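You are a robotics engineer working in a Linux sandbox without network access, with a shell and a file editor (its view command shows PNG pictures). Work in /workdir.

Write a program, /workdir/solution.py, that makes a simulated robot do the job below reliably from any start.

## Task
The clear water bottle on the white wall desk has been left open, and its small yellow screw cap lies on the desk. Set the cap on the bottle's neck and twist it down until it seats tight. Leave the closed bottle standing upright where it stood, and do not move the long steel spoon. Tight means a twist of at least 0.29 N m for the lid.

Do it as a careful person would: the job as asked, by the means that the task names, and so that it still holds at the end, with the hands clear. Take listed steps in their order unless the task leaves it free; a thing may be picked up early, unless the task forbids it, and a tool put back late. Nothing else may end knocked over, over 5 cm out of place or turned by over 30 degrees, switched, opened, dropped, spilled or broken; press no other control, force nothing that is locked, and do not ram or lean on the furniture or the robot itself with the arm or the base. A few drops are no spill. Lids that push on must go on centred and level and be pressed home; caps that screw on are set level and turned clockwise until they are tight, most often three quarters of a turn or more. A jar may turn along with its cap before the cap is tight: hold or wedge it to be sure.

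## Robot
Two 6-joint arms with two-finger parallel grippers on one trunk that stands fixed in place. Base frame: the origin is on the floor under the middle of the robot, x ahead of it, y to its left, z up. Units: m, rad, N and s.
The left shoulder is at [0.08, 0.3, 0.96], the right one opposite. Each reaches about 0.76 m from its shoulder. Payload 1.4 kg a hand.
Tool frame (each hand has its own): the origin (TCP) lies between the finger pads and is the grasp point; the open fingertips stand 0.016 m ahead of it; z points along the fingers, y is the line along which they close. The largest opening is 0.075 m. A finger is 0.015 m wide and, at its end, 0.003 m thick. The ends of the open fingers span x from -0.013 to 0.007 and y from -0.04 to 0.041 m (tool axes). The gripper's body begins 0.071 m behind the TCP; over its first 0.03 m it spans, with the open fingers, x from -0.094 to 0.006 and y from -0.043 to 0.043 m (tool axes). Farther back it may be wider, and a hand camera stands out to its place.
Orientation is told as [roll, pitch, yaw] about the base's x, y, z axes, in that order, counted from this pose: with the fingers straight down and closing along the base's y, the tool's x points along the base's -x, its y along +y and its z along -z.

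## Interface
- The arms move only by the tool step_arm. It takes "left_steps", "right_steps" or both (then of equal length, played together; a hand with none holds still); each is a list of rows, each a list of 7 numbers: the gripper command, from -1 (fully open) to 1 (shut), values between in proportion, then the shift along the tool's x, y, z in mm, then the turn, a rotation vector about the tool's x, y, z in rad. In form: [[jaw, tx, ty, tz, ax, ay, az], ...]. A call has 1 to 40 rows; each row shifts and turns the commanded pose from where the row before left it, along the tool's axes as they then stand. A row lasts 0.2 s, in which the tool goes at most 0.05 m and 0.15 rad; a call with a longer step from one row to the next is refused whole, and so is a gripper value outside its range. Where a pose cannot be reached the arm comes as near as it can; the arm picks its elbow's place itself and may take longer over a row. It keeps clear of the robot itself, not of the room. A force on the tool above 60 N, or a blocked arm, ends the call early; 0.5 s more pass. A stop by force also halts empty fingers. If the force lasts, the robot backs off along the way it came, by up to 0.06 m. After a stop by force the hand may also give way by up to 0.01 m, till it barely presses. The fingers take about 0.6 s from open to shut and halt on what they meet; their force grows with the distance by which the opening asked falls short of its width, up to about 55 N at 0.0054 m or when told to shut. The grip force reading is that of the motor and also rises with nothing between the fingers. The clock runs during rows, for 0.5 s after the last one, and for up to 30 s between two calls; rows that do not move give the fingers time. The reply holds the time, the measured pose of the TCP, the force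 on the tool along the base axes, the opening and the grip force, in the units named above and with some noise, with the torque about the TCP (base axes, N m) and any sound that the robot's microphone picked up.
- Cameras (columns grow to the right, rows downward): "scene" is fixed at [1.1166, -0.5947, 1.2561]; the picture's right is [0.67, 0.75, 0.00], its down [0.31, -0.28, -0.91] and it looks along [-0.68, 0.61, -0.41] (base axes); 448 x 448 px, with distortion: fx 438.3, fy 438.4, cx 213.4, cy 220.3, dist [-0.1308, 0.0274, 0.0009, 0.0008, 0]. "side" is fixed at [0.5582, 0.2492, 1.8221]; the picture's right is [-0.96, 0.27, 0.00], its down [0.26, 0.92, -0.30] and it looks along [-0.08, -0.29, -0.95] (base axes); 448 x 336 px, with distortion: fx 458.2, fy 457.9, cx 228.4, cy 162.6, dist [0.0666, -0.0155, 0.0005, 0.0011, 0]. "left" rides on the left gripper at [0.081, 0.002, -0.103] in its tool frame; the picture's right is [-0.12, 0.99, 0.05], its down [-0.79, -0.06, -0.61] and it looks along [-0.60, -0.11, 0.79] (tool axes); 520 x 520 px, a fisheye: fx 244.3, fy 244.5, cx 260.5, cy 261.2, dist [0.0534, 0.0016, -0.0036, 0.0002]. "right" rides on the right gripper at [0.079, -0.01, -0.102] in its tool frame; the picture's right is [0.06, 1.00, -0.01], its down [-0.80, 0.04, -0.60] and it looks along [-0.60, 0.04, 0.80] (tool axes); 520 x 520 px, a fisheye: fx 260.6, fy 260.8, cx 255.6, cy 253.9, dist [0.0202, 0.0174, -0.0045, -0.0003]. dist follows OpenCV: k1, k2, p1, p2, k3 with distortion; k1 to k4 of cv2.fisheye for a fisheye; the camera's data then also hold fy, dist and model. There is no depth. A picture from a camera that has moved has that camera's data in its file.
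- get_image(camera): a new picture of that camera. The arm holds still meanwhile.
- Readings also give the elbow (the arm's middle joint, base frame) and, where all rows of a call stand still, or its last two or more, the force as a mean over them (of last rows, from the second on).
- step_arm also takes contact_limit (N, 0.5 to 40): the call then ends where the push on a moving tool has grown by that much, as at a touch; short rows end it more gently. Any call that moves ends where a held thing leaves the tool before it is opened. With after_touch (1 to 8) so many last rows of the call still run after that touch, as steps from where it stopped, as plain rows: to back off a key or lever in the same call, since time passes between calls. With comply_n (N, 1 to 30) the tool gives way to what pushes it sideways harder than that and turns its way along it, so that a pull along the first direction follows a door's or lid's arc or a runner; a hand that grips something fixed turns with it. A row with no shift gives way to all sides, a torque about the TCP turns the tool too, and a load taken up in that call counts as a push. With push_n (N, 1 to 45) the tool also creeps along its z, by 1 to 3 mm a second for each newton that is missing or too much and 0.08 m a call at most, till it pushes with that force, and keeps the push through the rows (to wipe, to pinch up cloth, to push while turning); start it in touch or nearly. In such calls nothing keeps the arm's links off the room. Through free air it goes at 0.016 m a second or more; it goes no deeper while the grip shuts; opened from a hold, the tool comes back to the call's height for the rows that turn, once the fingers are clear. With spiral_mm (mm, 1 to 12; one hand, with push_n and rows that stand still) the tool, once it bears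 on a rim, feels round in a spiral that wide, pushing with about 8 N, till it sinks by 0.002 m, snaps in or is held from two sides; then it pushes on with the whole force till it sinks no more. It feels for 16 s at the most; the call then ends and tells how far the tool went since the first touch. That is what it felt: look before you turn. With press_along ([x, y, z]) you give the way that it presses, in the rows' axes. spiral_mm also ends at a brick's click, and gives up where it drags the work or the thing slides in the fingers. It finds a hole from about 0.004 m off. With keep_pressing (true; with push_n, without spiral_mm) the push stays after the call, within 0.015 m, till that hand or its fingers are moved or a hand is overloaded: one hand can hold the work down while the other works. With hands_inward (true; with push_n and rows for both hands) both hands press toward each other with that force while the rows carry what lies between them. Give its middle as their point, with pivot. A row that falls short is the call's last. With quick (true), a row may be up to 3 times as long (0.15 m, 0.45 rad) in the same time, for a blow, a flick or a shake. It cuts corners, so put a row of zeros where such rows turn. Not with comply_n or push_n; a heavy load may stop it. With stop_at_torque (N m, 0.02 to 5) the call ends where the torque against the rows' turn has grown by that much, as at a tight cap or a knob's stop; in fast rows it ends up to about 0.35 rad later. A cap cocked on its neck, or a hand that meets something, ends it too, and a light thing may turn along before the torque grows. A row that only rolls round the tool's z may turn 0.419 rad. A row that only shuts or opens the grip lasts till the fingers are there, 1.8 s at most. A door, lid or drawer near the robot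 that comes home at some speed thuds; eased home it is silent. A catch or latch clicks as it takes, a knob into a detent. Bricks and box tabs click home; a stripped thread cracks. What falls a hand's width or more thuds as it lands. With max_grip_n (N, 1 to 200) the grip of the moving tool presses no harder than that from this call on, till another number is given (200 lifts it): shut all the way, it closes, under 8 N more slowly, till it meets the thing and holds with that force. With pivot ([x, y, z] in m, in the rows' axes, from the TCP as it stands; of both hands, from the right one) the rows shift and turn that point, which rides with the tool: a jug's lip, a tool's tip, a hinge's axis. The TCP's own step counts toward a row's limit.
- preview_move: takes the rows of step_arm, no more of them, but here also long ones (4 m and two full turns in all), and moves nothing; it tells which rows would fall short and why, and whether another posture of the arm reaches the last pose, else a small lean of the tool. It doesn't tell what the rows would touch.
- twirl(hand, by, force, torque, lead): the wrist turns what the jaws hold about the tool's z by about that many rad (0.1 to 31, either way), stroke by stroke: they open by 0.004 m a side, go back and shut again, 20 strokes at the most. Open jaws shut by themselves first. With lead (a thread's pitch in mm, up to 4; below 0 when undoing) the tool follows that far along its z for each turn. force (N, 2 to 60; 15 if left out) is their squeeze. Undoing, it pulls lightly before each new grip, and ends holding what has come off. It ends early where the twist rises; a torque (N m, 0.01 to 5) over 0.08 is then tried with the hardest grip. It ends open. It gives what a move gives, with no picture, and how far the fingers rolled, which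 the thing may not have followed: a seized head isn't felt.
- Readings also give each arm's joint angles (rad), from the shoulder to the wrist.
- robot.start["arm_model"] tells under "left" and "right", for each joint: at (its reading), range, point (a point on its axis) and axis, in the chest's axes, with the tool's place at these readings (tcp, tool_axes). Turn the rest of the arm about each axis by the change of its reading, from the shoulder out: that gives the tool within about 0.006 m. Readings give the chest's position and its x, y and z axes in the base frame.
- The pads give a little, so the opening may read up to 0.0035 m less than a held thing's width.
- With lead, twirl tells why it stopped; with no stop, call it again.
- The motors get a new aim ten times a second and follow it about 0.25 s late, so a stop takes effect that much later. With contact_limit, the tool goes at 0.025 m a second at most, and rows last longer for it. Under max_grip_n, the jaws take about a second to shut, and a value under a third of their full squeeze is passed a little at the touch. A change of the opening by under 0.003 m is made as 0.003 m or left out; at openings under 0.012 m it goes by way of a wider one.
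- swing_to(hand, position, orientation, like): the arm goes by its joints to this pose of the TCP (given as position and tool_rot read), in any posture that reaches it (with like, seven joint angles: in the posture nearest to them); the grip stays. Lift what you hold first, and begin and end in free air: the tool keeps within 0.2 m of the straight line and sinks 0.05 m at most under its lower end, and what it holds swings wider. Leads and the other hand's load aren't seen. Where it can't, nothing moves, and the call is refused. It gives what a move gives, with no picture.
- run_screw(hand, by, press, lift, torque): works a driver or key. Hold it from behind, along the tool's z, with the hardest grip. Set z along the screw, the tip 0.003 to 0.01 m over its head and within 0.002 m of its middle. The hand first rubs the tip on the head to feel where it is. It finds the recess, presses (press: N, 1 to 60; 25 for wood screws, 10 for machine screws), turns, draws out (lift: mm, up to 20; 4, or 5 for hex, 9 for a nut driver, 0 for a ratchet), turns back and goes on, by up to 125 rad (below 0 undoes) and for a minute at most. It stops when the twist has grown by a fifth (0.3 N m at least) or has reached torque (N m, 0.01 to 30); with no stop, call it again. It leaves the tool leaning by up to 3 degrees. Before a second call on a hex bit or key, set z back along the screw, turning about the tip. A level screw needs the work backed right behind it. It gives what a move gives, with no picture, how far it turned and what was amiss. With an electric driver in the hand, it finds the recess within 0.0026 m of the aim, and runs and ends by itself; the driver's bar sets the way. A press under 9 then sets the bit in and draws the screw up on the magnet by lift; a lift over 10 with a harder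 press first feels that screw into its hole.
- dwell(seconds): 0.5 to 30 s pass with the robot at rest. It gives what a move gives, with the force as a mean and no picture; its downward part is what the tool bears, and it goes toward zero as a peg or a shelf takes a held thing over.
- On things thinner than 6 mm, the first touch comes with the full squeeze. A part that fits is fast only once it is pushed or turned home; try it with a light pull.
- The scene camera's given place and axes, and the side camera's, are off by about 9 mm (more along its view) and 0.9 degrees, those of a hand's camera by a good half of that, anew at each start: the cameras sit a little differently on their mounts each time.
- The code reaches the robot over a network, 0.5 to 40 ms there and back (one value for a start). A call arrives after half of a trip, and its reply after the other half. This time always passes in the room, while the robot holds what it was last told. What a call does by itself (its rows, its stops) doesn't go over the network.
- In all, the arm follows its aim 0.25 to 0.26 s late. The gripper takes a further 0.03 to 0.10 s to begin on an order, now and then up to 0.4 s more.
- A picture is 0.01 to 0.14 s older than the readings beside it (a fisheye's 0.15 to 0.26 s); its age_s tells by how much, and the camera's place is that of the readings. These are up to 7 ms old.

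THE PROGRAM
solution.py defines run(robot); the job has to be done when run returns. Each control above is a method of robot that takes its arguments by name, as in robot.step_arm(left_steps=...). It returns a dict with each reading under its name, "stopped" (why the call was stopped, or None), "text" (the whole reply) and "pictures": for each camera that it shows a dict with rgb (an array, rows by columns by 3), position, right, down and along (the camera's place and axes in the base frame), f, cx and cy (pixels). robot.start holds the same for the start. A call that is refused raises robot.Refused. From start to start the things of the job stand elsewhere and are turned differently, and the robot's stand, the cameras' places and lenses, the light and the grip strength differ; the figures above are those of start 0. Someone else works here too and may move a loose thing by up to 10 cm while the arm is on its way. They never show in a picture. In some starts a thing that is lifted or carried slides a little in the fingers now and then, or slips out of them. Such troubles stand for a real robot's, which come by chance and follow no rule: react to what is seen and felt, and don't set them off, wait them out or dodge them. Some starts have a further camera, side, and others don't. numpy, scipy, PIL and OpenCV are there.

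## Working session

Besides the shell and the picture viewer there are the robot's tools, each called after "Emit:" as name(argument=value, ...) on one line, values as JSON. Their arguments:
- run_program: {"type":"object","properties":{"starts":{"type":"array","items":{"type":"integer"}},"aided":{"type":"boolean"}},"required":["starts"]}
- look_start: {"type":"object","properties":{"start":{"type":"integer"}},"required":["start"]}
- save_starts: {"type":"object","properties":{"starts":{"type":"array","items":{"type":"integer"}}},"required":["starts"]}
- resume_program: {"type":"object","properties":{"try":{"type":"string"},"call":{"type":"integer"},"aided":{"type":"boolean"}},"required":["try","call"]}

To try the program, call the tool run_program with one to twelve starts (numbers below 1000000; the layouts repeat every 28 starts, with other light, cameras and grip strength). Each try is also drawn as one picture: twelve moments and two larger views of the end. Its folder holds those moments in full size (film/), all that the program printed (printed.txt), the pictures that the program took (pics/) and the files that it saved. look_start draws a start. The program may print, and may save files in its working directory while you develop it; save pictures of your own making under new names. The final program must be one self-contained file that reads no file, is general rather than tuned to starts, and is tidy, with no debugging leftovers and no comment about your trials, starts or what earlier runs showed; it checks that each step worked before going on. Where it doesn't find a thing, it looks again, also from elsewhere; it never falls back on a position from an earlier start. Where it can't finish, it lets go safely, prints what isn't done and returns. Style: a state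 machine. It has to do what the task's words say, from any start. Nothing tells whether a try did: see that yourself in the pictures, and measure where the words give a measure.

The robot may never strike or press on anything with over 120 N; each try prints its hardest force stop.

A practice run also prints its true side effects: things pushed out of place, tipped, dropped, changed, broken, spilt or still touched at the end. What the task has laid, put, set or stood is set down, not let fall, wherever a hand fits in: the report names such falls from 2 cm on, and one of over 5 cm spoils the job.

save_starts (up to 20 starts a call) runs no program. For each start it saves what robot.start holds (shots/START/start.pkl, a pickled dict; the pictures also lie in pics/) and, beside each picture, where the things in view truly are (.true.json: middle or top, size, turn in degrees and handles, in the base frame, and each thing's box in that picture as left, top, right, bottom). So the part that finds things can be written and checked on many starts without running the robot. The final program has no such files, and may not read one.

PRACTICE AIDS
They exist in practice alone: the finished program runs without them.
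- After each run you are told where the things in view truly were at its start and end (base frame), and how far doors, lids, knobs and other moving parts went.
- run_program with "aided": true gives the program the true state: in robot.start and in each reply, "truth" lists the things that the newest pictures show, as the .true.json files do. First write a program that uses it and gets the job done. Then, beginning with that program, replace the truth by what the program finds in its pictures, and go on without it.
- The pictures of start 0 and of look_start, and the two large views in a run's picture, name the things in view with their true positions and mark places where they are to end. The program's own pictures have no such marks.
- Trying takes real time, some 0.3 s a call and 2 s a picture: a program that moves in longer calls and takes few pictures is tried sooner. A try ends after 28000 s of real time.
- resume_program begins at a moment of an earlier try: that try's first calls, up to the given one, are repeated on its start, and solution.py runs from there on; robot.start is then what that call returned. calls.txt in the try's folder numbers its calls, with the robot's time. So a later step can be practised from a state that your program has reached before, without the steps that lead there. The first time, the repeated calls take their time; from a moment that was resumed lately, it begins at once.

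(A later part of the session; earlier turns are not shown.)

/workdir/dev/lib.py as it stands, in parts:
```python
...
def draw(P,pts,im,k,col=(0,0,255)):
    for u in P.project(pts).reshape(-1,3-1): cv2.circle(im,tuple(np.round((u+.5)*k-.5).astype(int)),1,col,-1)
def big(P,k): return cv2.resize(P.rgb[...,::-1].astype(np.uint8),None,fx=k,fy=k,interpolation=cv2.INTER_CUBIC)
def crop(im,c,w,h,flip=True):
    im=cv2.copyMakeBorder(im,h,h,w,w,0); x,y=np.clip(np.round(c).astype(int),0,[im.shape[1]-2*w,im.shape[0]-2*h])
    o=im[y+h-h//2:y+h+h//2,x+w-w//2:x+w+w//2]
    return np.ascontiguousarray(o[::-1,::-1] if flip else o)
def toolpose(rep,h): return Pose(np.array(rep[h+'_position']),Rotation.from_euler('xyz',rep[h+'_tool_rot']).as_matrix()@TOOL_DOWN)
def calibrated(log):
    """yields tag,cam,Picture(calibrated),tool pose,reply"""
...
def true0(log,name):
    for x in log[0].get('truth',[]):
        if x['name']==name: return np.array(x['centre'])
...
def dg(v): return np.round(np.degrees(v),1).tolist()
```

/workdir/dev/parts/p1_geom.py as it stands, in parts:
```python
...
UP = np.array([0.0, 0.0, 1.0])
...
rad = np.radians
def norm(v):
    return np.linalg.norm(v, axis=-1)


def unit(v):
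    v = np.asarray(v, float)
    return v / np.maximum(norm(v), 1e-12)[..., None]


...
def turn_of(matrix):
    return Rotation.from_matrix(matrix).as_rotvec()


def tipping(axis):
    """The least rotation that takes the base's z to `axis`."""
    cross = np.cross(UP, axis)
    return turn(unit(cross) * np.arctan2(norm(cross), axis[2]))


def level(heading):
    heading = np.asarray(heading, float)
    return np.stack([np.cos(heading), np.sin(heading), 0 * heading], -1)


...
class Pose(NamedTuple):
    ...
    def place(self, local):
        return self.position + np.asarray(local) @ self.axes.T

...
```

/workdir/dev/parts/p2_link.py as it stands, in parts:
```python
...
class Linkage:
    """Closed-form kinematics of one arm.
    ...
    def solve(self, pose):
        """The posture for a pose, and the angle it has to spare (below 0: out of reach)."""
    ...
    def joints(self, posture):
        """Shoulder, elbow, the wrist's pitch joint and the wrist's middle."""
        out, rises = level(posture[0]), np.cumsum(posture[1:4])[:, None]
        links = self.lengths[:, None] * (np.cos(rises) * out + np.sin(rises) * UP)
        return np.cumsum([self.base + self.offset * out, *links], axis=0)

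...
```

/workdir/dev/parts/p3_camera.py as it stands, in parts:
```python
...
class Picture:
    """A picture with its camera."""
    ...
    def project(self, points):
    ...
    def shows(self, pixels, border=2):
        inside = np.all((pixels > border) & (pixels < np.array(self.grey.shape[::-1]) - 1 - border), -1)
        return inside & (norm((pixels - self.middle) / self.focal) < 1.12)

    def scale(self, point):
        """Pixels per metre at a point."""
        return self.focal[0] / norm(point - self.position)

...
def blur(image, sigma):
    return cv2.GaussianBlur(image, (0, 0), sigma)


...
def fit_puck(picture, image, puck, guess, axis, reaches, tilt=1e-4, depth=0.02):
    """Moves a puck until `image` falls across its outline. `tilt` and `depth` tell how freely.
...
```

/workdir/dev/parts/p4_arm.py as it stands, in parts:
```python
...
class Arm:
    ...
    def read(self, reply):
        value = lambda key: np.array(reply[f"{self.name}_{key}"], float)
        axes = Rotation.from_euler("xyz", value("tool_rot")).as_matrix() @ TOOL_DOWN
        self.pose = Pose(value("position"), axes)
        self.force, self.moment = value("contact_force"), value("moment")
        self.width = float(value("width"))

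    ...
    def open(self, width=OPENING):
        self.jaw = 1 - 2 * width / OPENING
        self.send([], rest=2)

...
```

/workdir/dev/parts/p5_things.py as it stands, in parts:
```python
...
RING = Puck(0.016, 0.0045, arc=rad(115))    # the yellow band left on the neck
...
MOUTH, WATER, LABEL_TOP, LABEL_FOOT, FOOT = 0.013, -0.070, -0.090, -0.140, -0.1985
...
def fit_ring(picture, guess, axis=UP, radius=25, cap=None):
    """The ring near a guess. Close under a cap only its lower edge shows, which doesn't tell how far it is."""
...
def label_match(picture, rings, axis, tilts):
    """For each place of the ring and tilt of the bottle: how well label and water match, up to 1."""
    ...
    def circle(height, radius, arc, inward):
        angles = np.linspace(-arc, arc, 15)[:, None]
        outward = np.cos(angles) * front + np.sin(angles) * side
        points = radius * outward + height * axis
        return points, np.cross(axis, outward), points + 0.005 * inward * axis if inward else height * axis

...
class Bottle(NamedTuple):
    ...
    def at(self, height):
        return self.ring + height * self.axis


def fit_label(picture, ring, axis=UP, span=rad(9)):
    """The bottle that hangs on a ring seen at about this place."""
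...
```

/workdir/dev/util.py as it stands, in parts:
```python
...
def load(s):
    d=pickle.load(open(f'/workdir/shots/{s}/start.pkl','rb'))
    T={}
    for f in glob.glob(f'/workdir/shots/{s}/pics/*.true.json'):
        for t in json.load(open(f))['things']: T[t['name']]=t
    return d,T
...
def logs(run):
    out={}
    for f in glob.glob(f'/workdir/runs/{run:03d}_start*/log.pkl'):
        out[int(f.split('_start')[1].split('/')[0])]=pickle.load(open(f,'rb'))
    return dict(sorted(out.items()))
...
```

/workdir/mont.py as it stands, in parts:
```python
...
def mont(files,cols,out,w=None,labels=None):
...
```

View /workdir/m1.png

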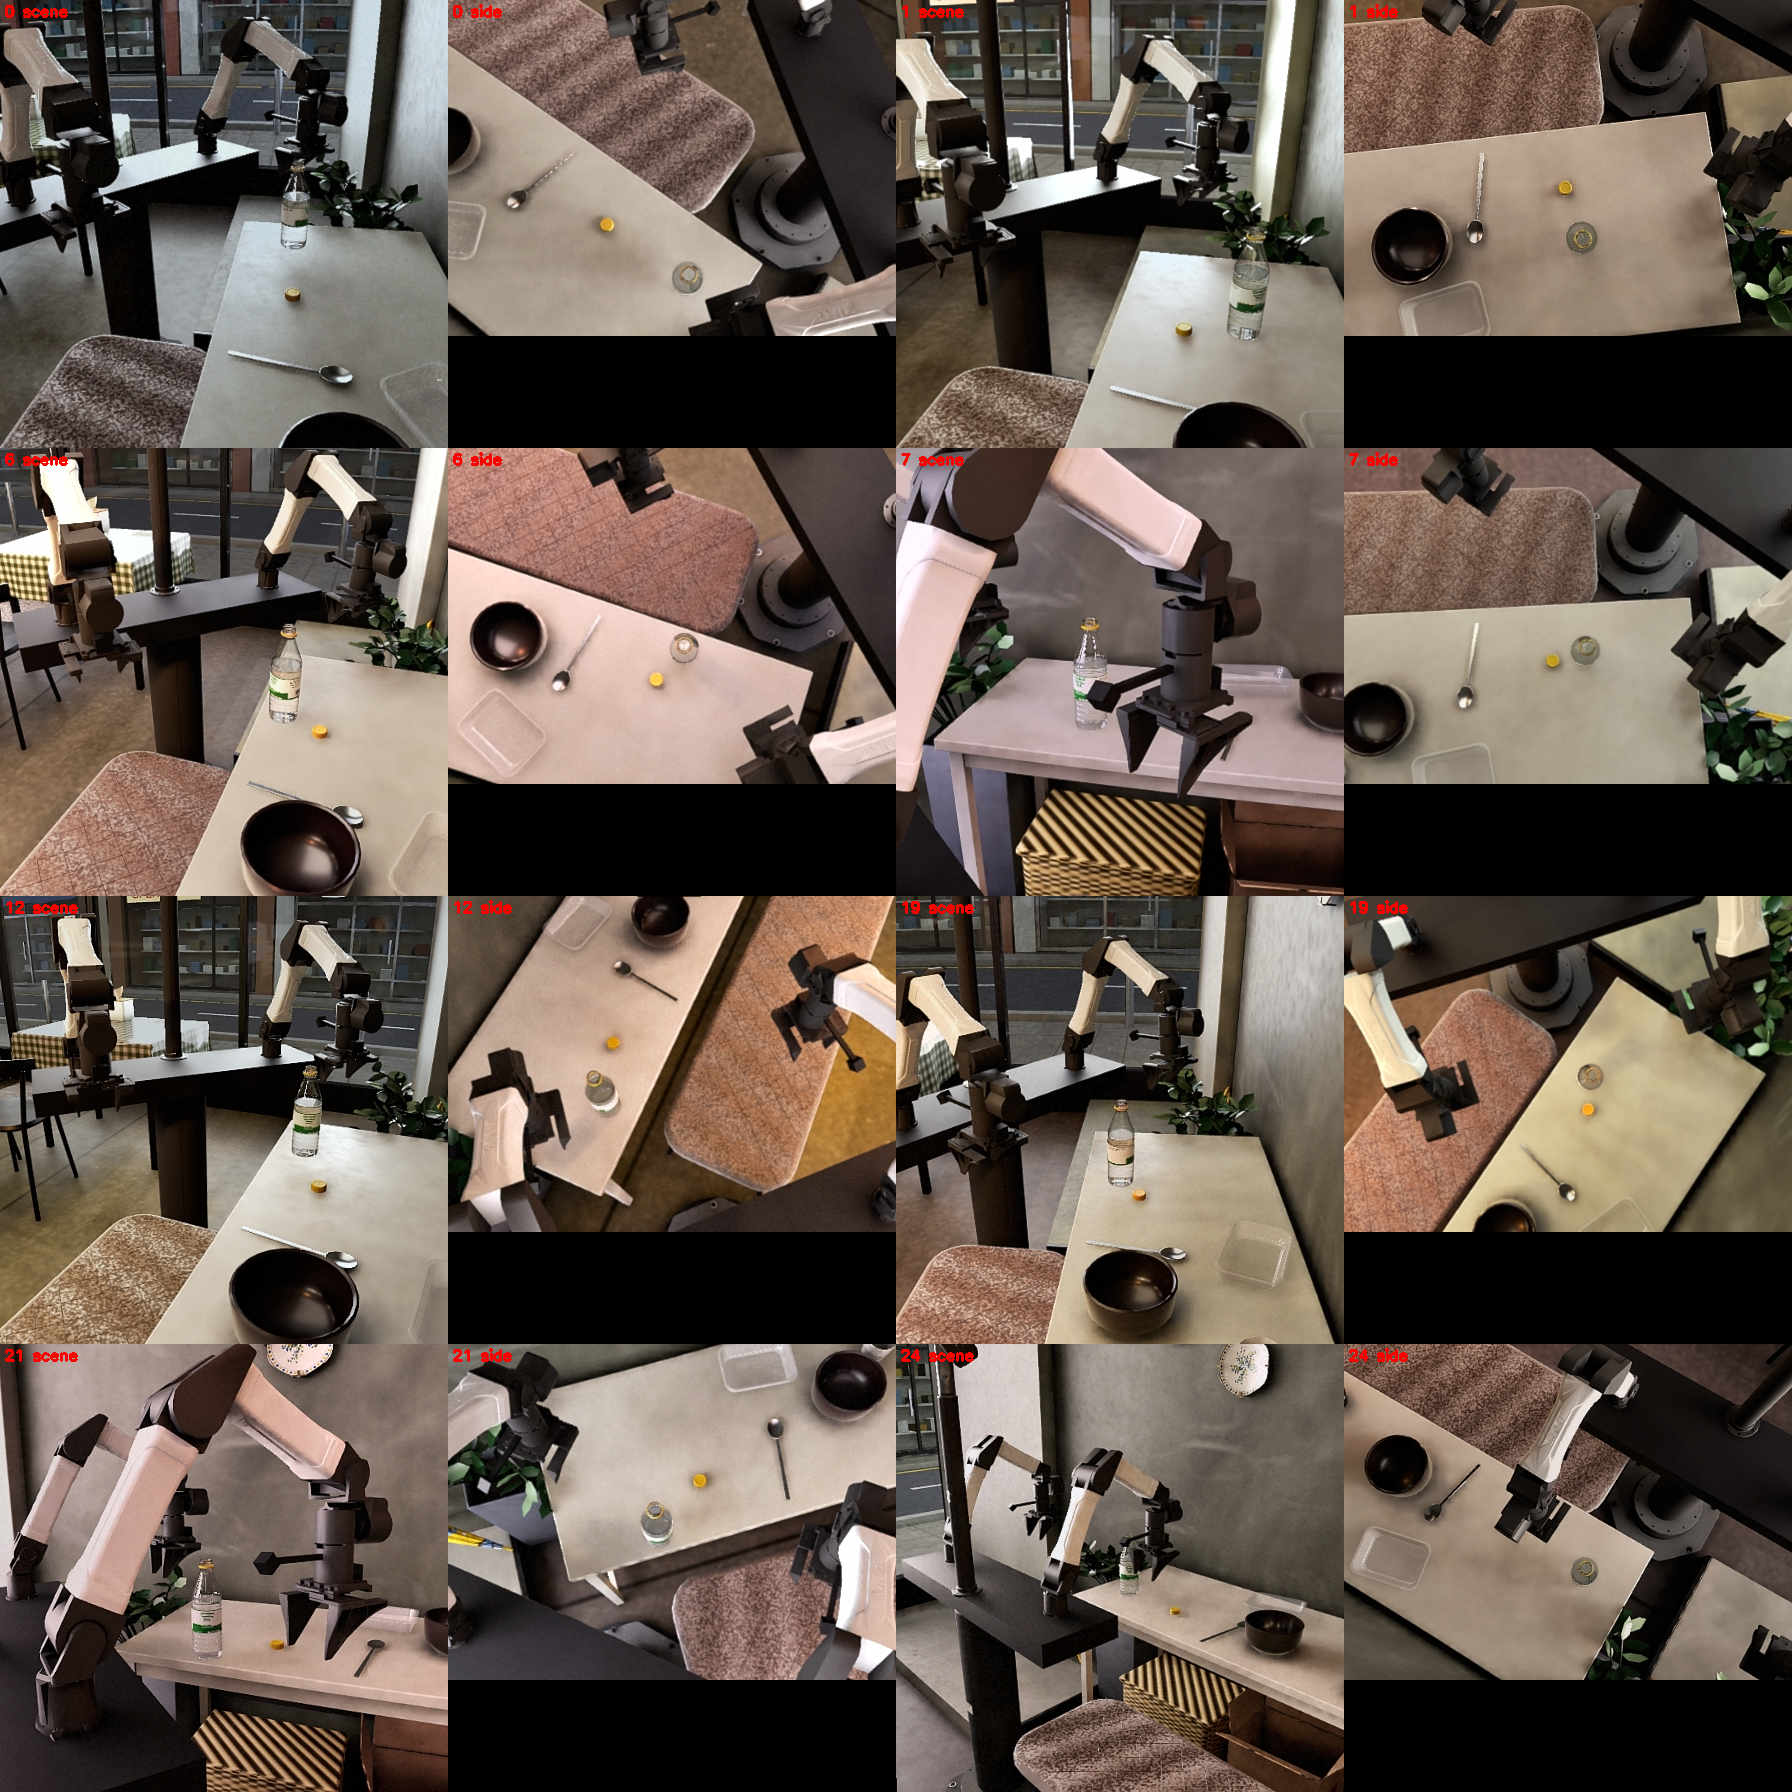

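View /workdir/m2.png

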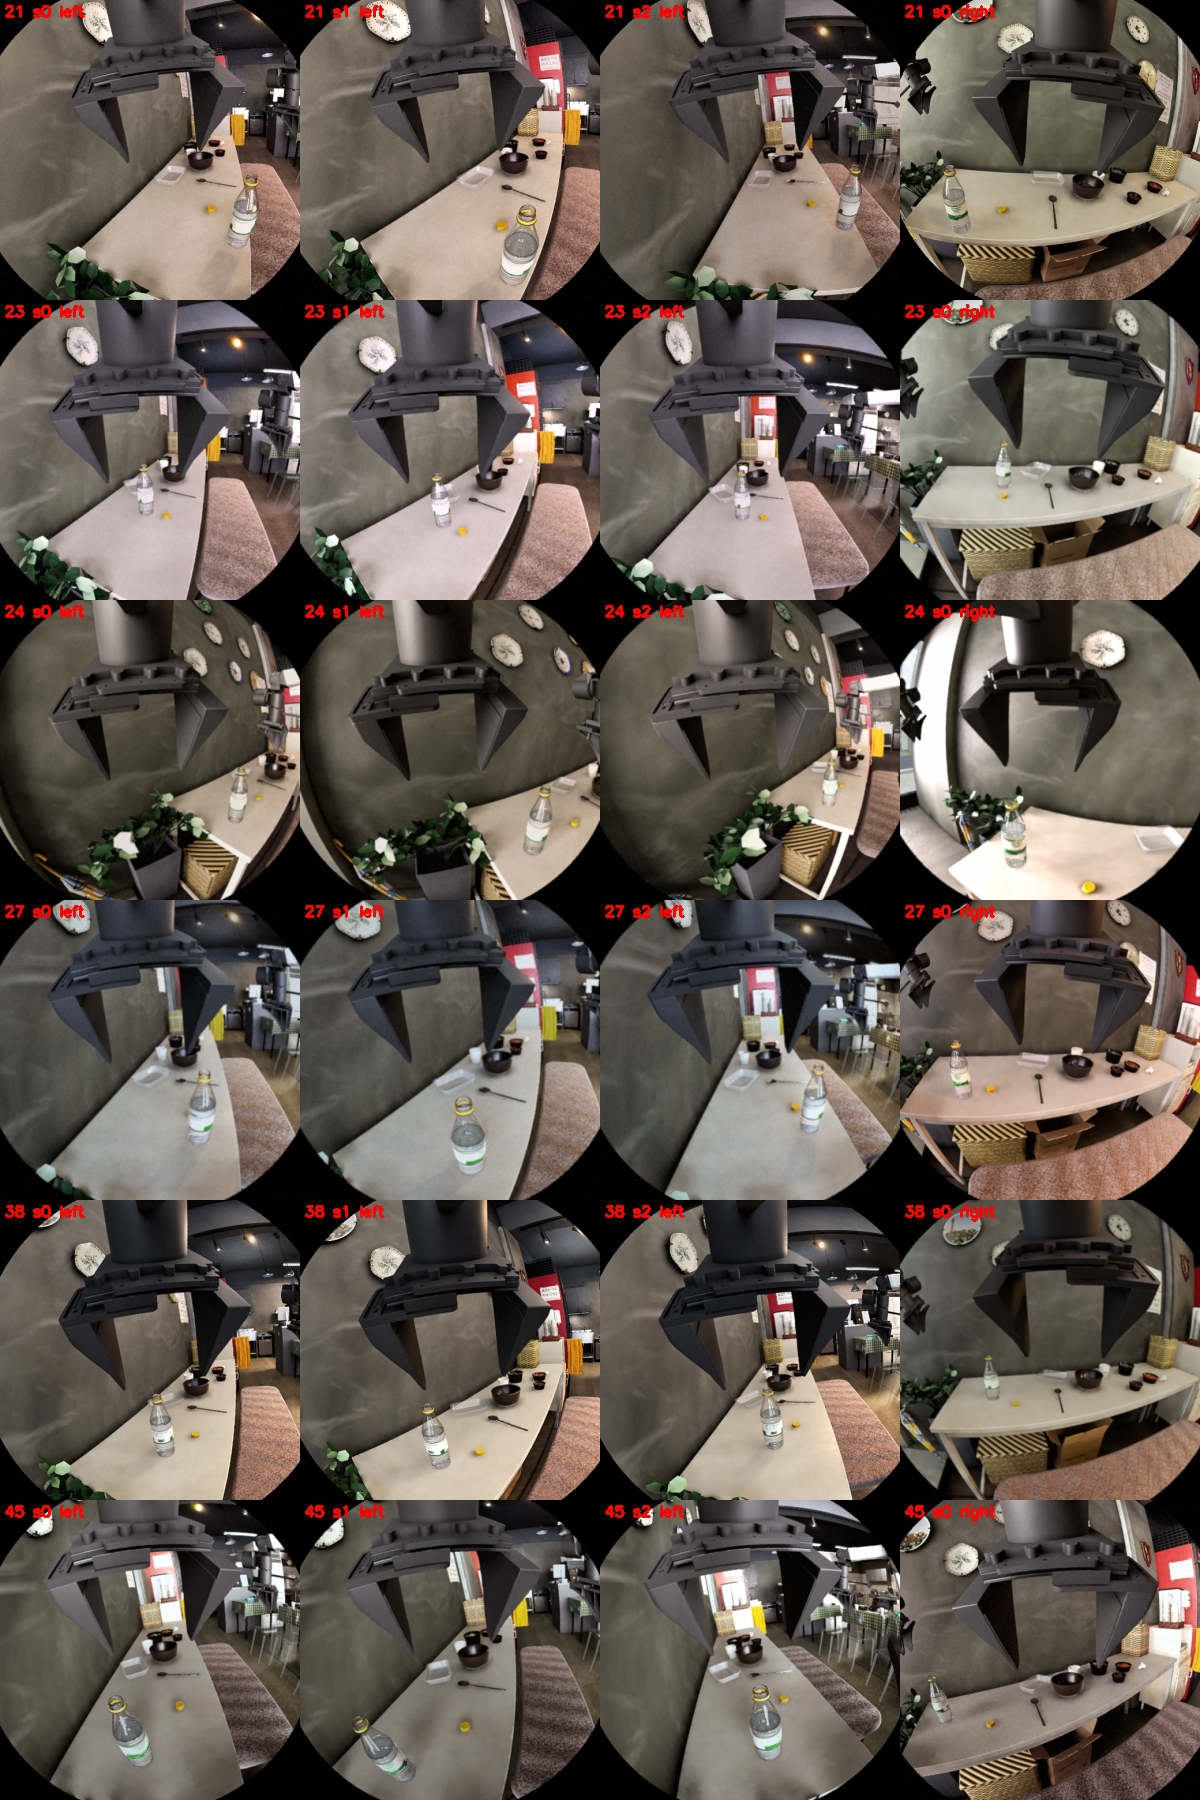

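```bash
cd /workdir
cd dev; cat > t20.py <<'E'
from lib import *
import time,sys
def yellow_spots(picture, count=25):
    tint = picture.yellow / (blur(picture.grey, 1.5) + 60)
    spots=[]
    lift = np.max([blur(tint, s) - blur(tint, 2.5 * s) for s in (1.5, 3, 6)], axis=0)
    rows, columns = np.nonzero((lift == ndimage.maximum_filter(lift, 9)) & (lift > 0.03))
    order = np.argsort(-lift[rows, columns])
    pixels=np.stack([columns, rows], -1)[order].astype(float)
    return pixels[picture.shows(pixels)], lift[rows,columns][order][picture.shows(pixels)]
if __name__=='__main__':
  for run in (10,4):
    for s,log in logs(run).items():
        B=true0(log,'water bottle');C=true0(log,'lid')
        if B is None or C is None:
            _,T=load(s%28); B=np.array(T['water bottle']['centre']); C=np.array(T['lid']['centre'])
        out=[]
        for tag,c,P,T,rep in calibrated(log):
            if T is None or not tag.startswith('s'): continue
            px,l=yellow_spots(P)
            rays=P.rays(px)
            def rank(X):
                a=np.degrees(np.arccos(np.clip(rays@unit(X-P.position),-1,1)))
                i=np.where(a<7)[0]
                return '%d/%.2f'%(i[0],l[i[0]]) if len(i) else '-'
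            out.append(f'{len(px)}: R{rank(B+UP*0.092)} C{rank(C)}')
        print(run,s,' | '.join(out))
E
python t20.py
```

```text
10 1 88: R3/0.19 C2/0.34 | 83: R3/0.18 C2/0.34 | 94: R3/0.16 C0/0.33 | 94: R7/0.15 C2/0.29Traceback (most recent call last):
  File "/workdir/dev/t20.py", line 16, in <module>
    _,T=load(s%28); B=np.array(T['water bottle']['centre']); C=np.array(T['lid']['centre'])
                                                                        ~^^^^^^^
KeyError: 'lid'
```

```bash
cd /workdir/dev; cat >> lib.py <<'E'
def truth0(log,name):
    for rep in [log[0]]+[x[3] for x in log[1]]:
        for x in rep.get('truth',[]):
            if x['name']==name: return np.array(x['centre'])
E
python - <<'E'
s=open('t20.py').read()
s=s.replace("true0(","truth0(")
open('t20.py','w').write(s)
E
python t20.py
```

```text
10 1 88: R3/0.19 C2/0.34 | 83: R3/0.18 C2/0.34 | 94: R3/0.16 C0/0.33 | 94: R7/0.15 C2/0.29
10 4 114: R4/0.19 C0/0.34 | 92: R4/0.21 C1/0.32 | 105: R1/0.29 C1/0.29 | 106: R14/0.15 C0/0.28
10 6 80: R6/0.16 C1/0.33 | 86: R5/0.15 C3/0.33 | 109: R12/0.12 C1/0.31 | 126: R9/0.17 C0/0.32
10 7 86: R2/0.26 C13/0.09 | 87: R3/0.28 C0/0.43 | 78: R1/0.23 C14/0.10 | 93: R5/0.18 C0/0.45
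10 12 90: R3/0.21 C3/0.21 | 75: R4/0.21 C0/0.43 | 118: R3/0.18 C0/0.39 | 109: R2/0.20 C0/0.34
10 19 98: R3/0.21 C0/0.36 | 106: R4/0.19 C102/0.03 | 102: R4/0.15 C1/0.32 | 165: R3/0.22 C0/0.43
10 21 73: R3/0.24 C0/0.43 | 76: R3/0.23 C0/0.40 | 63: R3/0.19 C0/0.38 | 83: R1/0.19 C0/0.38
10 23 75: R3/0.20 C0/0.38 | 87: R7/0.19 C0/0.40 | 75: R6/0.19 C0/0.37 | 87: R8/0.14 C0/0.33
10 24 74: R9/0.16 C0/0.27 | 71: R6/0.19 C0/0.32 | 64: R4/0.14 C2/0.26 | 75: R5/0.22 C0/0.42
10 27 93: R1/0.19 C4/0.12 | 98: R2/0.18 C15/0.09 | 114: R3/0.16 C0/0.36 | 134: R3/0.20 C0/0.41
10 38 88: R3/0.19 C1/0.32 | 84: R4/0.19 C1/0.31 | 100: R3/0.18 C0/0.31 | 96: R6/0.15 C0/0.30
10 45 69: R4/0.21 C1/0.33 | 59: R3/0.23 C1/0.33 | 60: R2/0.21 C1/0.35 | 108: R10/0.13 C0/0.32
4 0 66: R3/0.24 C0/0.38 | 82: R6/0.20 C1/0.40
4 2 64: R3/0.21 C0/0.40 | 95: R- C0/0.39
4 5 57: R3/0.18 C0/0.34 | 109: R- C0/0.41
4 9 74: R3/0.17 C0/0.29 | 120: R7/0.18 C1/0.31
4 11 78: R3/0.21 C1/0.36 | 108: R7/0.21 C0/0.41
4 12 78: R1/0.24 C1/0.24 | 124: R4/0.23 C0/0.37
4 19 96: R4/0.19 C0/0.34 | 122: R4/0.22 C0/0.42
4 20 82: R3/0.24 C0/0.38 | 80: R10/0.19 C1/0.35
4 22 52: R1/0.16 C0/0.28 | 76: R- C1/0.30
4 23 80: R9/0.18 C1/0.38 | 68: R9/0.13 C0/0.34
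4 24 65: R4/0.23 C0/0.41 | 78: R3/0.18 C2/0.28
4 27 91: R2/0.19 C9/0.12 | 114: R- C0/0.41
```

```bash
cd /workdir/dev; cat > t21.py <<'E'
from t20 import *
def find_bottle(picture):
    pixels,_=yellow_spots(picture)
    best=Bottle(None,None,0.0); res=[]
    steps=np.linspace(-rad(8),rad(8),7)
    tilts=np.array([[a,b,0] for a in steps for b in steps])
    for ray in picture.rays(pixels[:18]):
        rings=picture.position+np.geomspace(0.1,0.9,45)[:,None]*ray
        rings=rings[(abs(rings[:,2]-0.95)<0.15)]
        if not len(rings): continue
        R=np.repeat(rings,len(tilts),0); Tl=np.tile(tilts,(len(rings),1))
        m=label_match(picture,R,UP,Tl)
        res.append((m.max(),R[m.argmax()]))
    res.sort(key=lambda x:-x[0])
    out=[]
    for m,r in res[:3]:
        out.append(fit_label(picture,r))
    return sorted(out,key=lambda b:-b.match)
if __name__=='__main__':
  for run in (10,4):
    for s,log in logs(run).items():
        B=truth0(log,'water bottle');C=truth0(log,'lid')
        out=[]
        for tag,c,P,T,rep in calibrated(log):
            if T is None or not tag.startswith('s'): continue
            t=time.time(); bs=find_bottle(P); t=time.time()-t
            b=bs[0]
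            out.append('%.2f/%.2f e%3.0f'%(b.match,bs[1].match if len(bs)>1 else 0,1000*norm(b.ring-B-UP*0.092)))
        print(run,s,' | '.join(out),'%.1fs'%t)
E
python t21.py
```

```text
10 1 0.51/0.49 e 29 | 0.46/0.44 e 29 | 0.50/0.42 e 34 | 0.41/0.32 e 35 0.7s
10 4 0.56/0.54 e 18 | 0.59/0.51 e 44 | 0.56/0.51 e 16 | 0.47/0.39 e 24 0.6s
10 6 0.47/0.39 e 26 | 0.49/0.47 e 65 | 0.48/0.39 e 25 | 0.47/0.47 e 17 0.7s
10 7 0.46/0.40 e 14 | 0.49/0.44 e 18 | 0.50/0.47 e 22 | 0.63/0.30 e 37 0.8s
10 12 0.57/0.47 e 33 | 0.54/0.50 e 21 | 0.46/0.44 e 44 | 0.69/0.35 e 15 0.7s
10 19 0.59/0.48 e 36 | 0.76/0.43 e 32 | 0.58/0.46 e 16 | 0.47/0.44 e 31 0.9s
10 21 0.53/0.47 e 44 | 0.56/0.53 e 22 | 0.64/0.38 e 43 | 0.53/0.29 e 45 0.7s
10 23 0.51/0.50 e 47 | 0.50/0.47 e 33 | 0.56/0.40 e 37 | 0.43/0.33 e 15 0.8s
10 24 0.54/0.51 e 34 | 0.48/0.40 e 40 | 0.54/0.54 e 26 | 0.41/0.36 e 27 0.6s
10 27 0.45/0.39 e 27 | 0.51/0.47 e 33 | 0.45/0.35 e 26 | 0.46/0.32 e 45 0.8s
10 38 0.48/0.47 e 42 | 0.50/0.48 e 29 | 0.55/0.44 e 21 | 0.45/0.29 e 11 0.8s
10 45 0.56/0.55 e 37 | 0.56/0.56 e 43 | 0.55/0.52 e 27 | 0.36/0.35 e863 0.6s
4 0 0.64/0.57 e 29 | 0.51/0.39 e 21 0.7s
4 2 0.66/0.64 e 67 | 0.38/0.34 e391 0.8s
4 5 0.51/0.50 e 21 | 0.34/0.33 e308 0.7s
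4 9 0.48/0.46 e 41 | 0.45/0.42 e 44 0.8s
4 11 0.47/0.47 e 33 | 0.51/0.43 e 47 0.8s
4 12 0.52/0.47 e 26 | 0.48/0.43 e 12 0.7s
4 19 0.61/0.49 e 40 | 0.52/0.48 e 35 0.8s
4 20 0.70/0.49 e 26 | 0.45/0.41 e 31 0.7s
4 22 0.60/0.59 e 13 | 0.28/0.23 e355 0.6s
4 23 0.47/0.45 e 36 | 0.48/0.46 e 10 0.8s
4 24 0.44/0.43 e 19 | 0.46/0.43 e 15 0.6s
4 27 0.52/0.50 e 44 | 0.27/0.27 e423 0.7s
```

```bash
cd /workdir/dev; cat >> lib.py <<'E'
def bottle_pts(b):
    a=np.linspace(0,2*np.pi,24)[:,None]; e=tipping(b.axis).T
    c=np.cos(a)*e[0]+np.sin(a)*e[1]
    return np.concatenate([b.at(h)+r*c for h,r in ((0,0.016),(WATER,0.031),(LABEL_TOP,0.032),(LABEL_FOOT,0.032),(FOOT,0.032))])
E
cat > t22.py <<'E'
from t21 import *
ims=[];lab=[]
for run,ss in ((10,(1,6,21,45)),(4,(2,11))):
    for s in ss:
        log=logs(run)[s]
        for tag,c,P,T,rep in calibrated(log):
            if T is None or not tag.startswith('s'): continue
            bs=find_bottle(P); im=big(P,2.5)
            for b,col in zip(bs[:2],((0,0,255),(255,0,0))): draw(P,bottle_pts(b),im,2.5,col)
            ims.append(crop(im,P.project(bs[0].at(-0.1))*2.5,300,400)); lab.append('%d %s %.2f %.2f'%(s,tag,bs[0].match,bs[1].match))
mont(ims,5,'/workdir/m1.png',labels=lab)
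E
python t22.py
```

```text
(no output)
```

View /workdir/m1.png

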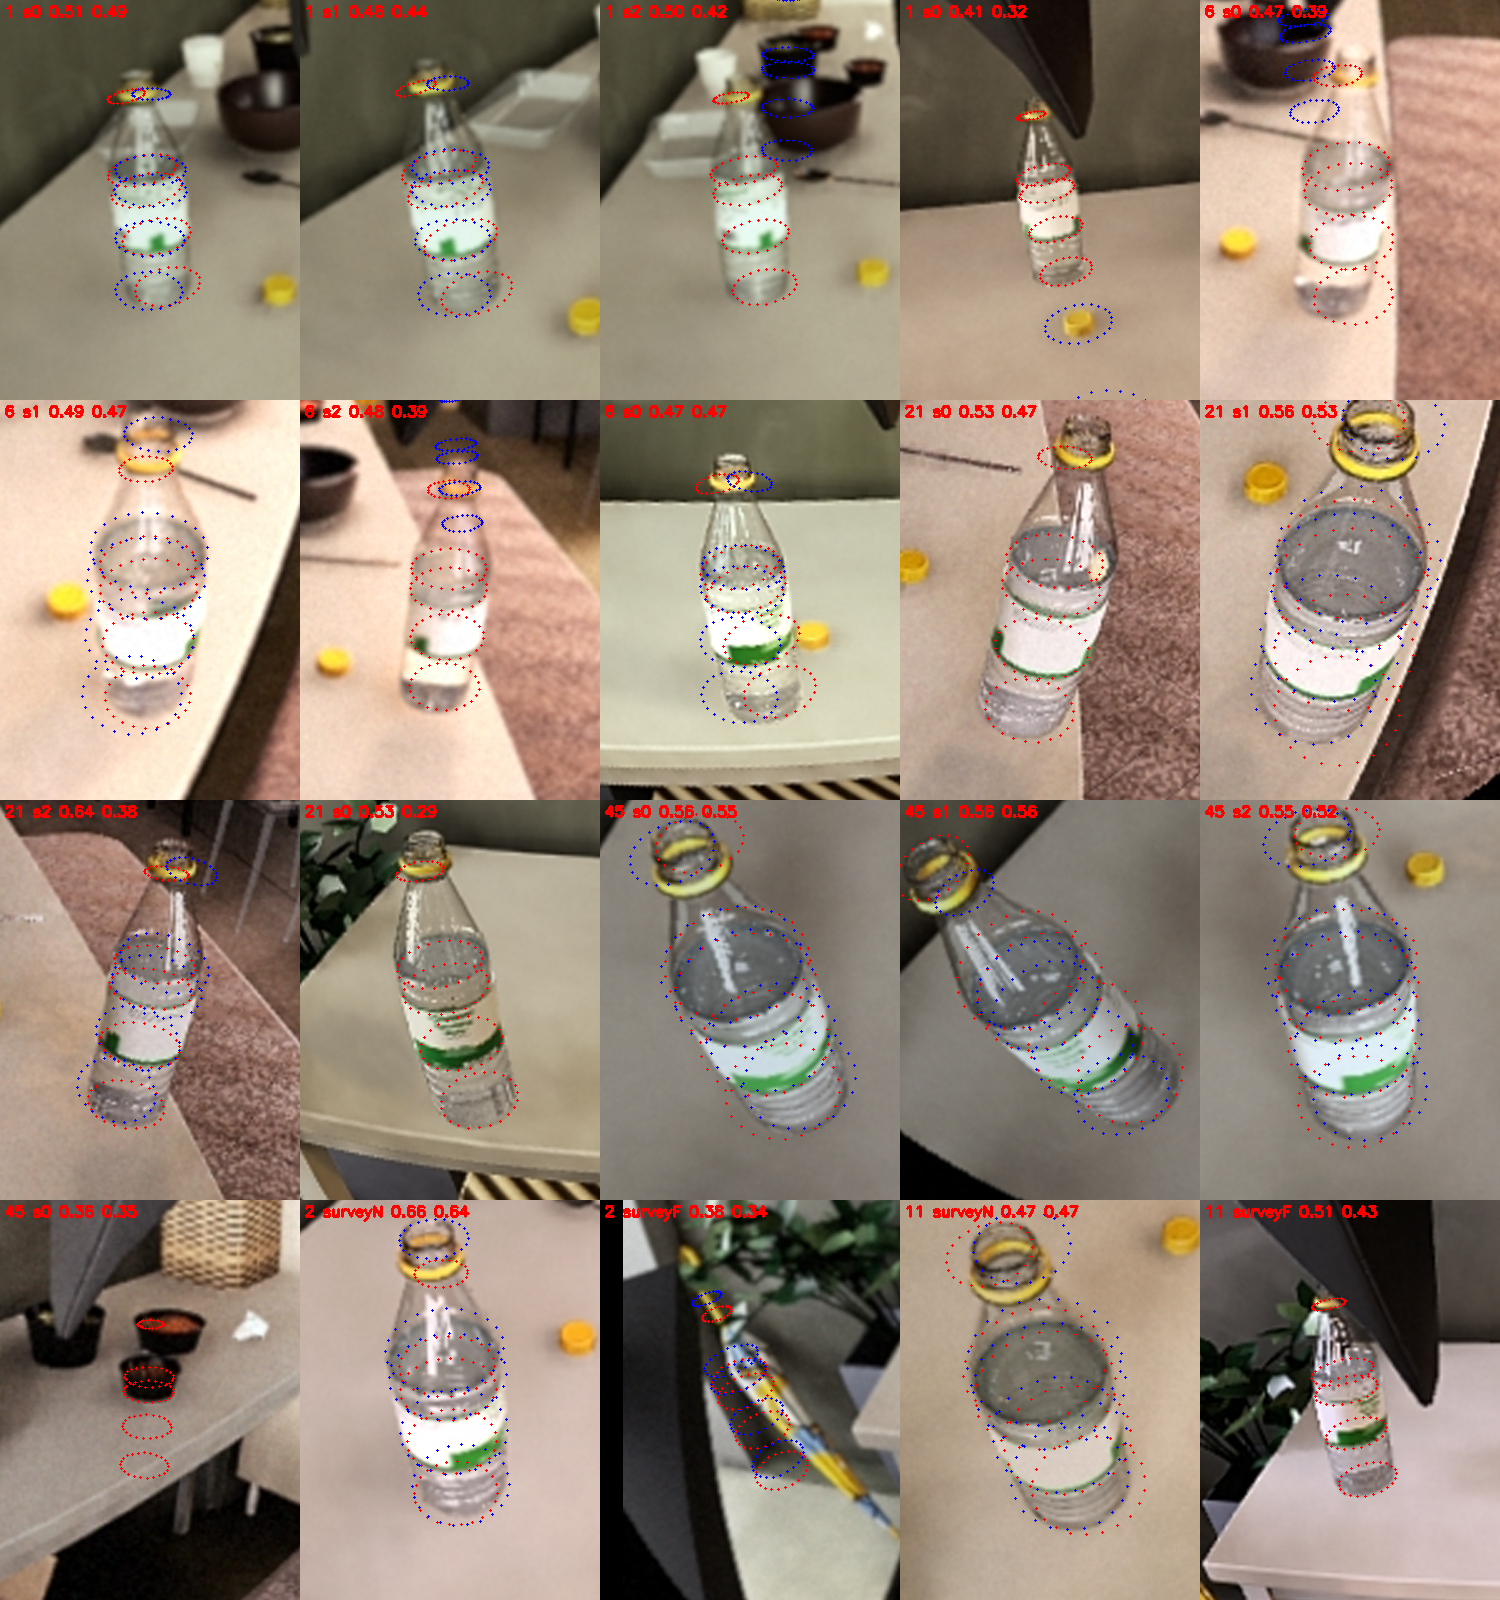

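```bash
cd /workdir/dev; cat > t21.py <<'E'
from t20 import *
def fit_bottle(picture, guess, reach=0.02):
    ring = fit_ring(picture, guess, radius=reach*picture.scale(guess))
    ray=unit(ring.point-picture.position)
    bottle=fit_label(picture, ring.point)
    ring=fit_puck(picture,picture.yellow,RING,bottle.ring,bottle.axis,(2,2),depth=0.001 if picture.scale(bottle.ring)<1200 else 0.02)
    return fit_label(picture,ring.point),ring
def find_bottle(picture):
    pixels,_=yellow_spots(picture)
    res=[]
    steps=np.linspace(-rad(8),rad(8),7)
    tilts=np.array([[a,b,0] for a in steps for b in steps])
    for ray in picture.rays(pixels[:18]):
        rings=picture.position+np.geomspace(0.1,0.9,45)[:,None]*ray
        rings=rings[(abs(rings[:,2]-0.95)<0.15)]
        if not len(rings): continue
        R=np.repeat(rings,len(tilts),0); Tl=np.tile(tilts,(len(rings),1))
        m=label_match(picture,R,UP,Tl)
        res.append((m.max(),R[m.argmax()]))
    res.sort(key=lambda x:-x[0])
    out=[]
    for m,r in res[:5]:
        b,ring=fit_bottle(picture,r); out.append((b,ring))
    return sorted(out,key=lambda b:-b[0].match)
if __name__=='__main__':
  for run in (10,4):
    for s,log in logs(run).items():
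        B=truth0(log,'water bottle');C=truth0(log,'lid')
        out=[]
        for tag,c,P,T,rep in calibrated(log):
            if T is None or not tag.startswith('s'): continue
            t=time.time(); bs=find_bottle(P); t=time.time()-t
            b,r=bs[0]
            oth=[x.match for x,_ in bs if norm(x.ring-B-UP*0.092)>0.12]+[0]
            ring=T.position+tipping(b.axis).T@(b.ring-T.position)
            out.append('%.2f/%.2f r%.2f e%3.0f %3.0f t%s'%(b.match,oth[0],r.share,1000*norm(b.ring-B-UP*0.092),1000*norm(ring-B-UP*0.092),np.round(np.degrees((T.axes.T@turn_of(tipping(b.axis)))),0).astype(int)))
        print(run,s,' | '.join(out),'%.1fs'%t)
E
python t21.py
```

```text
10 1 0.63/0.32 r1.00 e 29  31 t[0 1 0] | 0.67/0.37 r1.00 e 17  14 t[ 2  0 -1] | 0.59/0.26 r1.00 e 29  34 t[-1  1  1] | 0.52/0.26 r1.00 e 35  58 t[ 3  2 -2] 1.3s
10 4 0.80/0.25 r1.00 e  3   4 t[-2  1  1] | 0.77/0.37 r1.00 e 13  11 t[-3 -2  3] | 0.74/0.38 r0.85 e  4   5 t[-1  2  1] | 0.43/0.34 r1.00 e 27  28 t[ 2  2 -1] 1.1s
10 6 0.57/0.33 r0.96 e 23  22 t[-2 -1  2] | 0.60/0.49 r1.00 e 24  13 t[ 1 -3 -1] | 0.50/0.41 r1.00 e 14   7 t[-2 -2  2] | 0.76/0.38 r0.99 e 14   7 t[ 0 -3  0] 1.2s
10 7 0.69/0.26 r1.00 e 12  15 t[ 2  3 -1] | 0.79/0.30 r0.99 e  6   7 t[ 1  1 -1] | 0.67/0.24 r1.00 e 17  26 t[ 1  3 -1] | 0.64/0.32 r0.95 e 31  32 t[-2  1  2] 1.3s
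10 12 0.65/0.35 r0.77 e 24  18 t[ 3  0 -2] | 0.66/0.35 r0.86 e 18   6 t[ 4  1 -4] | 0.58/0.31 r0.84 e 35  41 t[-1  2  0] | 0.69/0.30 r1.00 e 13  12 t[-1  1  1] 1.2s
10 19 0.80/0.30 r0.99 e 33  22 t[ 1  4 -1] | 0.89/0.31 r0.97 e 31  19 t[-2  3  2] | 0.65/0.28 r1.00 e 26  23 t[ 3  3 -2] | 0.73/0.20 r0.97 e 24  21 t[ 0 -1  0] 1.4s
10 21 0.79/0.37 r1.00 e  2   5 t[-1 -1  1] | 0.84/0.42 r1.00 e  7   8 t[0 0 0] | 0.73/0.32 r1.00 e 18  10 t[-2  2  2] | 0.72/0.30 r0.99 e 33   8 t[-2 -4  2] 1.2s
10 23 0.65/0.42 r1.00 e 39  37 t[-1  0  1] | 0.70/0.37 r1.00 e 29  23 t[ 2 -1 -2] | 0.58/0.40 r1.00 e 34  43 t[-3  2  2] | 0.46/0.35 r0.85 e 13  25 t[-1  3  1] 1.4s
10 24 0.66/0.48 r1.00 e 23  20 t[0 2 0] | 0.72/0.20 r1.00 e 15   7 t[-1  2  1] | 0.62/0.38 r1.00 e 24  31 t[-2  2  1] | 0.49/0.35 r0.93 e 11  14 t[ 1 -1  0] 1.1s
10 27 0.64/0.23 r1.00 e 23  13 t[ 0 -3  0] | 0.65/0.00 r0.99 e 21  12 t[ 2 -3 -2] | 0.57/0.31 r0.99 e 15  10 t[-2 -2  2] | 0.65/0.21 r1.00 e 41  28 t[ 0 -3  0] 1.2s
10 38 0.77/0.33 r0.96 e 22  23 t[0 1 0] | 0.82/0.31 r0.97 e 13  15 t[-1  1  1] | 0.76/0.33 r1.00 e 21  21 t[0 0 0] | 0.45/0.24 r1.00 e 17  19 t[-1  2  1] 1.4s
10 45 0.78/0.24 r1.00 e 11   7 t[ 2 -3 -1] | 0.70/0.31 r1.00 e 22  24 t[ 3 -4 -2] | 0.78/0.15 r1.00 e 11  10 t[ 1 -1 -1] | 0.37/0.36 r1.00 e 21  32 t[ 4  0 -3] 1.1s
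4 0 0.83/0.27 r1.00 e 16  11 t[-1 -2  0] | 0.56/0.31 r0.62 e 19  18 t[1 0 0] 1.2s
4 2 0.82/0.00 r1.00 e 11   4 t[-4  0  2] | 0.36/0.36 r0.49 e421 420 t[ 2  3 -1] 1.2s
4 5 0.71/0.05 r1.00 e  9   9 t[1 1 0] | 0.34/0.34 r0.23 e329 331 t[-1 -1  1] 1.3s
4 9 0.60/0.23 r0.95 e 22  24 t[1 3 0] | 0.60/0.31 r0.95 e 38  28 t[0 5 0] 1.3s
4 11 0.72/0.26 r0.99 e 16   9 t[ 0 -4  0] | 0.37/0.37 r0.86 e325 315 t[-2  6  1] 1.4s
4 12 0.63/0.31 r0.93 e 19  11 t[ 4  0 -2] | 0.71/0.48 r0.49 e 15  18 t[-2  3  1] 1.2s
4 19 0.81/0.33 r0.95 e 30  14 t[0 5 0] | 0.78/0.36 r1.00 e 19  16 t[ 0 -1  0] 1.3s
4 20 0.85/0.39 r0.99 e  5   5 t[-1  1  0] | 0.42/0.42 r0.53 e504 493 t[-1  4  1] 1.3s
4 22 0.75/0.35 r0.99 e 13   6 t[ 4  1 -2] | 0.26/0.26 r0.33 e318 312 t[ 3  2 -1] 1.2s
4 23 0.68/0.32 r1.00 e 33  15 t[ 0 -3  0] | 0.49/0.49 r1.00 e 11  12 t[-1  0  1] 1.3s
4 24 0.56/0.35 r1.00 e 12  14 t[ 0 -1  0] | 0.43/0.43 r0.68 e593 593 t[-1 -5  1] 1.1s
4 27 0.65/0.18 r1.00 e 20  10 t[ 0 -3  0] | 0.25/0.25 r0.71 e618 612 t[-3  1  2] 1.3s
```

```bash
cd /workdir/dev; cat > t23.py <<'E'
from t21 import *
for s,log in logs(4).items():
    B=truth0(log,'water bottle'); out=[]
    for tag,c,P,T,rep in calibrated(log):
        if T is None or tag.startswith('surveyF') or tag.startswith('F'): continue
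        b,r=fit_bottle(P,B+UP*0.092,0.03)
        f=T.axes[:,2]; hd=np.arctan2(f[1],f[0]); lean=np.arccos(-f[2])
        out.append('%s h%.0f l%.0f d%.2f m%.2f (%.1f %.1f)'%(tag[:5],dg(hd),dg(lean),norm(b.ring-P.position),b.match,dg(b.axis@level(hd)),dg(b.axis@level(hd+np.pi/2))))
    print(s,' | '.join(out))
E
python t23.py
```

```text
0 surve h-14 l28 d0.29 m0.83 (-1.9 -0.9) | far h-14 l23 d0.24 m0.75 (-2.1 -0.6) | over h-13 l22 d0.17 m0.72 (-2.0 -0.8) | over2 h-44 l25 d0.16 m0.83 (-1.6 -2.0) | over3 h5 l26 d0.16 m0.69 (-2.0 0.5) | pre h-13 l45 d0.17 m0.83 (-1.9 -0.9) | away h0 l35 d0.36 m0.90 (-2.0 -1.5)
2 surve h-15 l28 d0.30 m0.82 (-0.4 -4.1) | far h-6 l23 d0.25 m0.73 (-0.1 -4.3) | over h-5 l22 d0.18 m0.70 (-0.2 -4.3) | over2 h-35 l25 d0.17 m0.72 (2.1 -4.0) | over3 h14 l26 d0.17 m0.73 (-1.8 -3.9) | pre h-4 l45 d0.18 m0.80 (-0.1 -3.4) | away h-0 l35 d0.37 m0.78 (-0.0 -4.0)
5 surve h-14 l29 d0.28 m0.71 (1.5 0.7) | far h-10 l21 d0.24 m0.67 (1.2 1.2) | over h-8 l20 d0.17 m0.62 (1.3 1.2) | over2 h-39 l23 d0.16 m0.62 (0.1 1.3) | over3 h10 l24 d0.16 m0.69 (2.3 0.2) | pre h-8 l45 d0.17 m0.77 (1.7 -0.4) | away h-0 l35 d0.34 m0.77 (1.1 -0.1)
9 surve h-14 l28 d0.46 m0.60 (2.3 0.8) | far h-19 l51 d0.24 m0.67 (1.0 2.1) | over h-19 l51 d0.16 m0.48 (1.6 2.0) | over2 h-48 l54 d0.15 m0.45 (1.9 2.9) | over3 h1 l53 d0.15 m0.55 (2.1 1.9) | pre h-18 l50 d0.18 m0.64 (1.3 2.3) | away h-0 l36 d0.55 m0.55 (4.4 -0.4)
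11 surve h-14 l28 d0.27 m0.72 (-3.6 0.2) | far h-6 l22 d0.26 m0.72 (-3.1 0.2) | over h-4 l19 d0.19 m0.74 (-3.4 0.3) | over2 h-34 l23 d0.18 m0.79 (-2.7 -1.6) | over3 h14 l24 d0.18 m0.74 (-3.0 1.5) | pre h-4 l45 d0.19 m0.80 (-3.2 0.9) | away h-0 l35 d0.33 m0.85 (-3.5 -0.1)
12 surve h-14 l28 d0.30 m0.63 (-0.3 4.2) | far h-19 l21 d0.24 m0.61 (-1.3 5.1) | over h-18 l20 d0.17 m0.58 (-1.2 4.7) | over2 h-49 l23 d0.16 m0.59 (-2.8 3.5) | over3 h1 l24 d0.16 m0.65 (-0.2 5.4) | pre h-18 l45 d0.17 m0.68 (-1.0 4.6) | away h-0 l35 d0.39 m0.66 (1.1 2.0)
19 surve h-14 l28 d0.39 m0.80 (4.6 0.6) | far h-32 l32 d0.25 m0.82 (4.7 -0.6) | over h-31 l33 d0.16 m0.66 (5.5 -0.7) | over2 h-62 l35 d0.15 m0.51 (5.3 2.1) | over3 h-13 l36 d0.17 m0.70 (4.7 -2.6) | pre h-31 l45 d0.19 m0.70 (5.5 -0.7) | away h-1 l35 d0.47 m0.79 (4.5 1.0)
20 surve h-14 l28 d0.33 m0.85 (0.8 -0.8) | far h-5 l30 d0.24 m0.77 (0.2 -1.2) | over h-5 l31 d0.17 m0.77 (1.0 -1.2) | over2 h-34 l33 d0.16 m0.82 (1.6 -0.7) | over3 h15 l34 d0.16 m0.76 (0.6 -1.2) | pre h-4 l46 d0.18 m0.81 (1.2 -1.0) | away h0 l35 d0.39 m0.83 (1.0 -1.1)
22 surve h-14 l28 d0.29 m0.75 (1.3 4.0) | far h-6 l23 d0.24 m0.70 (1.8 3.6) | over h-5 l22 d0.17 m0.69 (2.0 3.6) | over2 h-35 l25 d0.16 m0.67 (0.7 4.5) | over3 h14 l26 d0.17 m0.68 (2.8 2.8) | pre h-4 l45 d0.17 m0.80 (2.2 4.1) | away h-0 l35 d0.36 m0.79 (1.5 4.1)
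23 surve h-14 l28 d0.52 m0.68 (-0.5 -0.4) | far h-15 l68 d0.21 m0.36 (-2.6 0.7) | over h-14 l69 d0.14 m0.08 (-0.2 -0.3) | over2 h-44 l72 d0.16 m0.12 (-4.1 -0.8) | over3 h5 l71 d0.13 m0.24 (-2.7 2.4) | pre h-14 l68 d0.16 m0.46 (-1.8 0.6) | away h-0 l36 d0.61 m0.66 (0.8 -3.9)
24 surve h14 l28 d0.31 m0.56 (-0.9 0.3) | far h23 l22 d0.25 m0.62 (-0.0 1.1) | over h20 l22 d0.19 m0.59 (1.5 0.9) | over2 h51 l25 d0.18 m0.51 (1.5 -0.2) | over3 h2 l26 d0.18 m0.56 (1.8 1.1) | pre h20 l45 d0.19 m0.59 (0.2 1.3) | away h-0 l35 d0.38 m0.49 (-1.3 -1.6)
27 surve h-14 l28 d0.30 m0.64 (-3.5 0.4) | far h-26 l21 d0.25 m0.62 (-3.6 0.8) | over h-26 l20 d0.18 m0.65 (-3.3 0.8) | over2 h-55 l22 d0.17 m0.55 (-3.3 -0.6) | over3 h-7 l24 d0.17 m0.70 (-3.0 2.0) | pre h-25 l45 d0.18 m0.76 (-3.2 1.4) | away h-1 l35 d0.38 m0.67 (-2.1 -0.7)
```

```bash
cd /workdir/dev; cat > t24.py <<'E'
from lib import *
d,T=load(0)
k=Linkage(d['arm_model']['left'],np.array(d['chest position']))
print(k.wrist,k.lengths,k.base,k.offset,dg(k.bend_limits),dg(k.yaw_limit),dg(k.roll_limit))
# draw sphere model on scene pictures
BALLS=np.array([[-0.003,0.04,0.004,0.014],[-0.003,-0.04,0.004,0.014],[-0.018,0.047,-0.035,0.026],[-0.018,-0.047,-0.035,0.026],
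 [-0.044,0.04,-0.08,0.042],[-0.044,-0.04,-0.08,0.042],[-0.044,0,-0.10,0.055],[-0.044,0,-0.15,0.042],[0.03,0,-0.115,0.018],[0.08,0,-0.103,0.024],[-0.044,0,-0.215,0.05],[-0.10,0,-0.215,0.045]])
ims=[]
for s,h in ((7,'right'),(21,'right'),(0,'left'),(6,'right')):
    d,T=load(s); P=Picture(d['pictures']['scene']); k=Linkage(d['arm_model'][h],np.array(d['chest position']))
    tp=toolpose(d,h); im=big(P,2); J=k.joints(k.solve(tp)[0])
    L=[(tp.place(b[:3]),b[3]) for b in BALLS]+[(J[2]+(J[1]-J[2])*t,0.05) for t in (0,.25,.5,.75,1)]
    for c,r in L:
        cv2.circle(im,tuple((P.project(c)*2).astype(int)),int(r*P.scale(c)*2*1.05),(0,0,255),1)
    ims.append(im)
mont(ims,2,'/workdir/m1.png',w=750)
E
python t24.py
```

```text
[-0.04395717  0.00005252 -0.1662999 ] [0.26403587 0.25217089 0.07398891] [0.0599 0.3    0.9598] 0.020000249998437525 [[-178.0, 28.0], [-11.8, 161.2], [-74.2, 101.8]] 88.0 118.0
```

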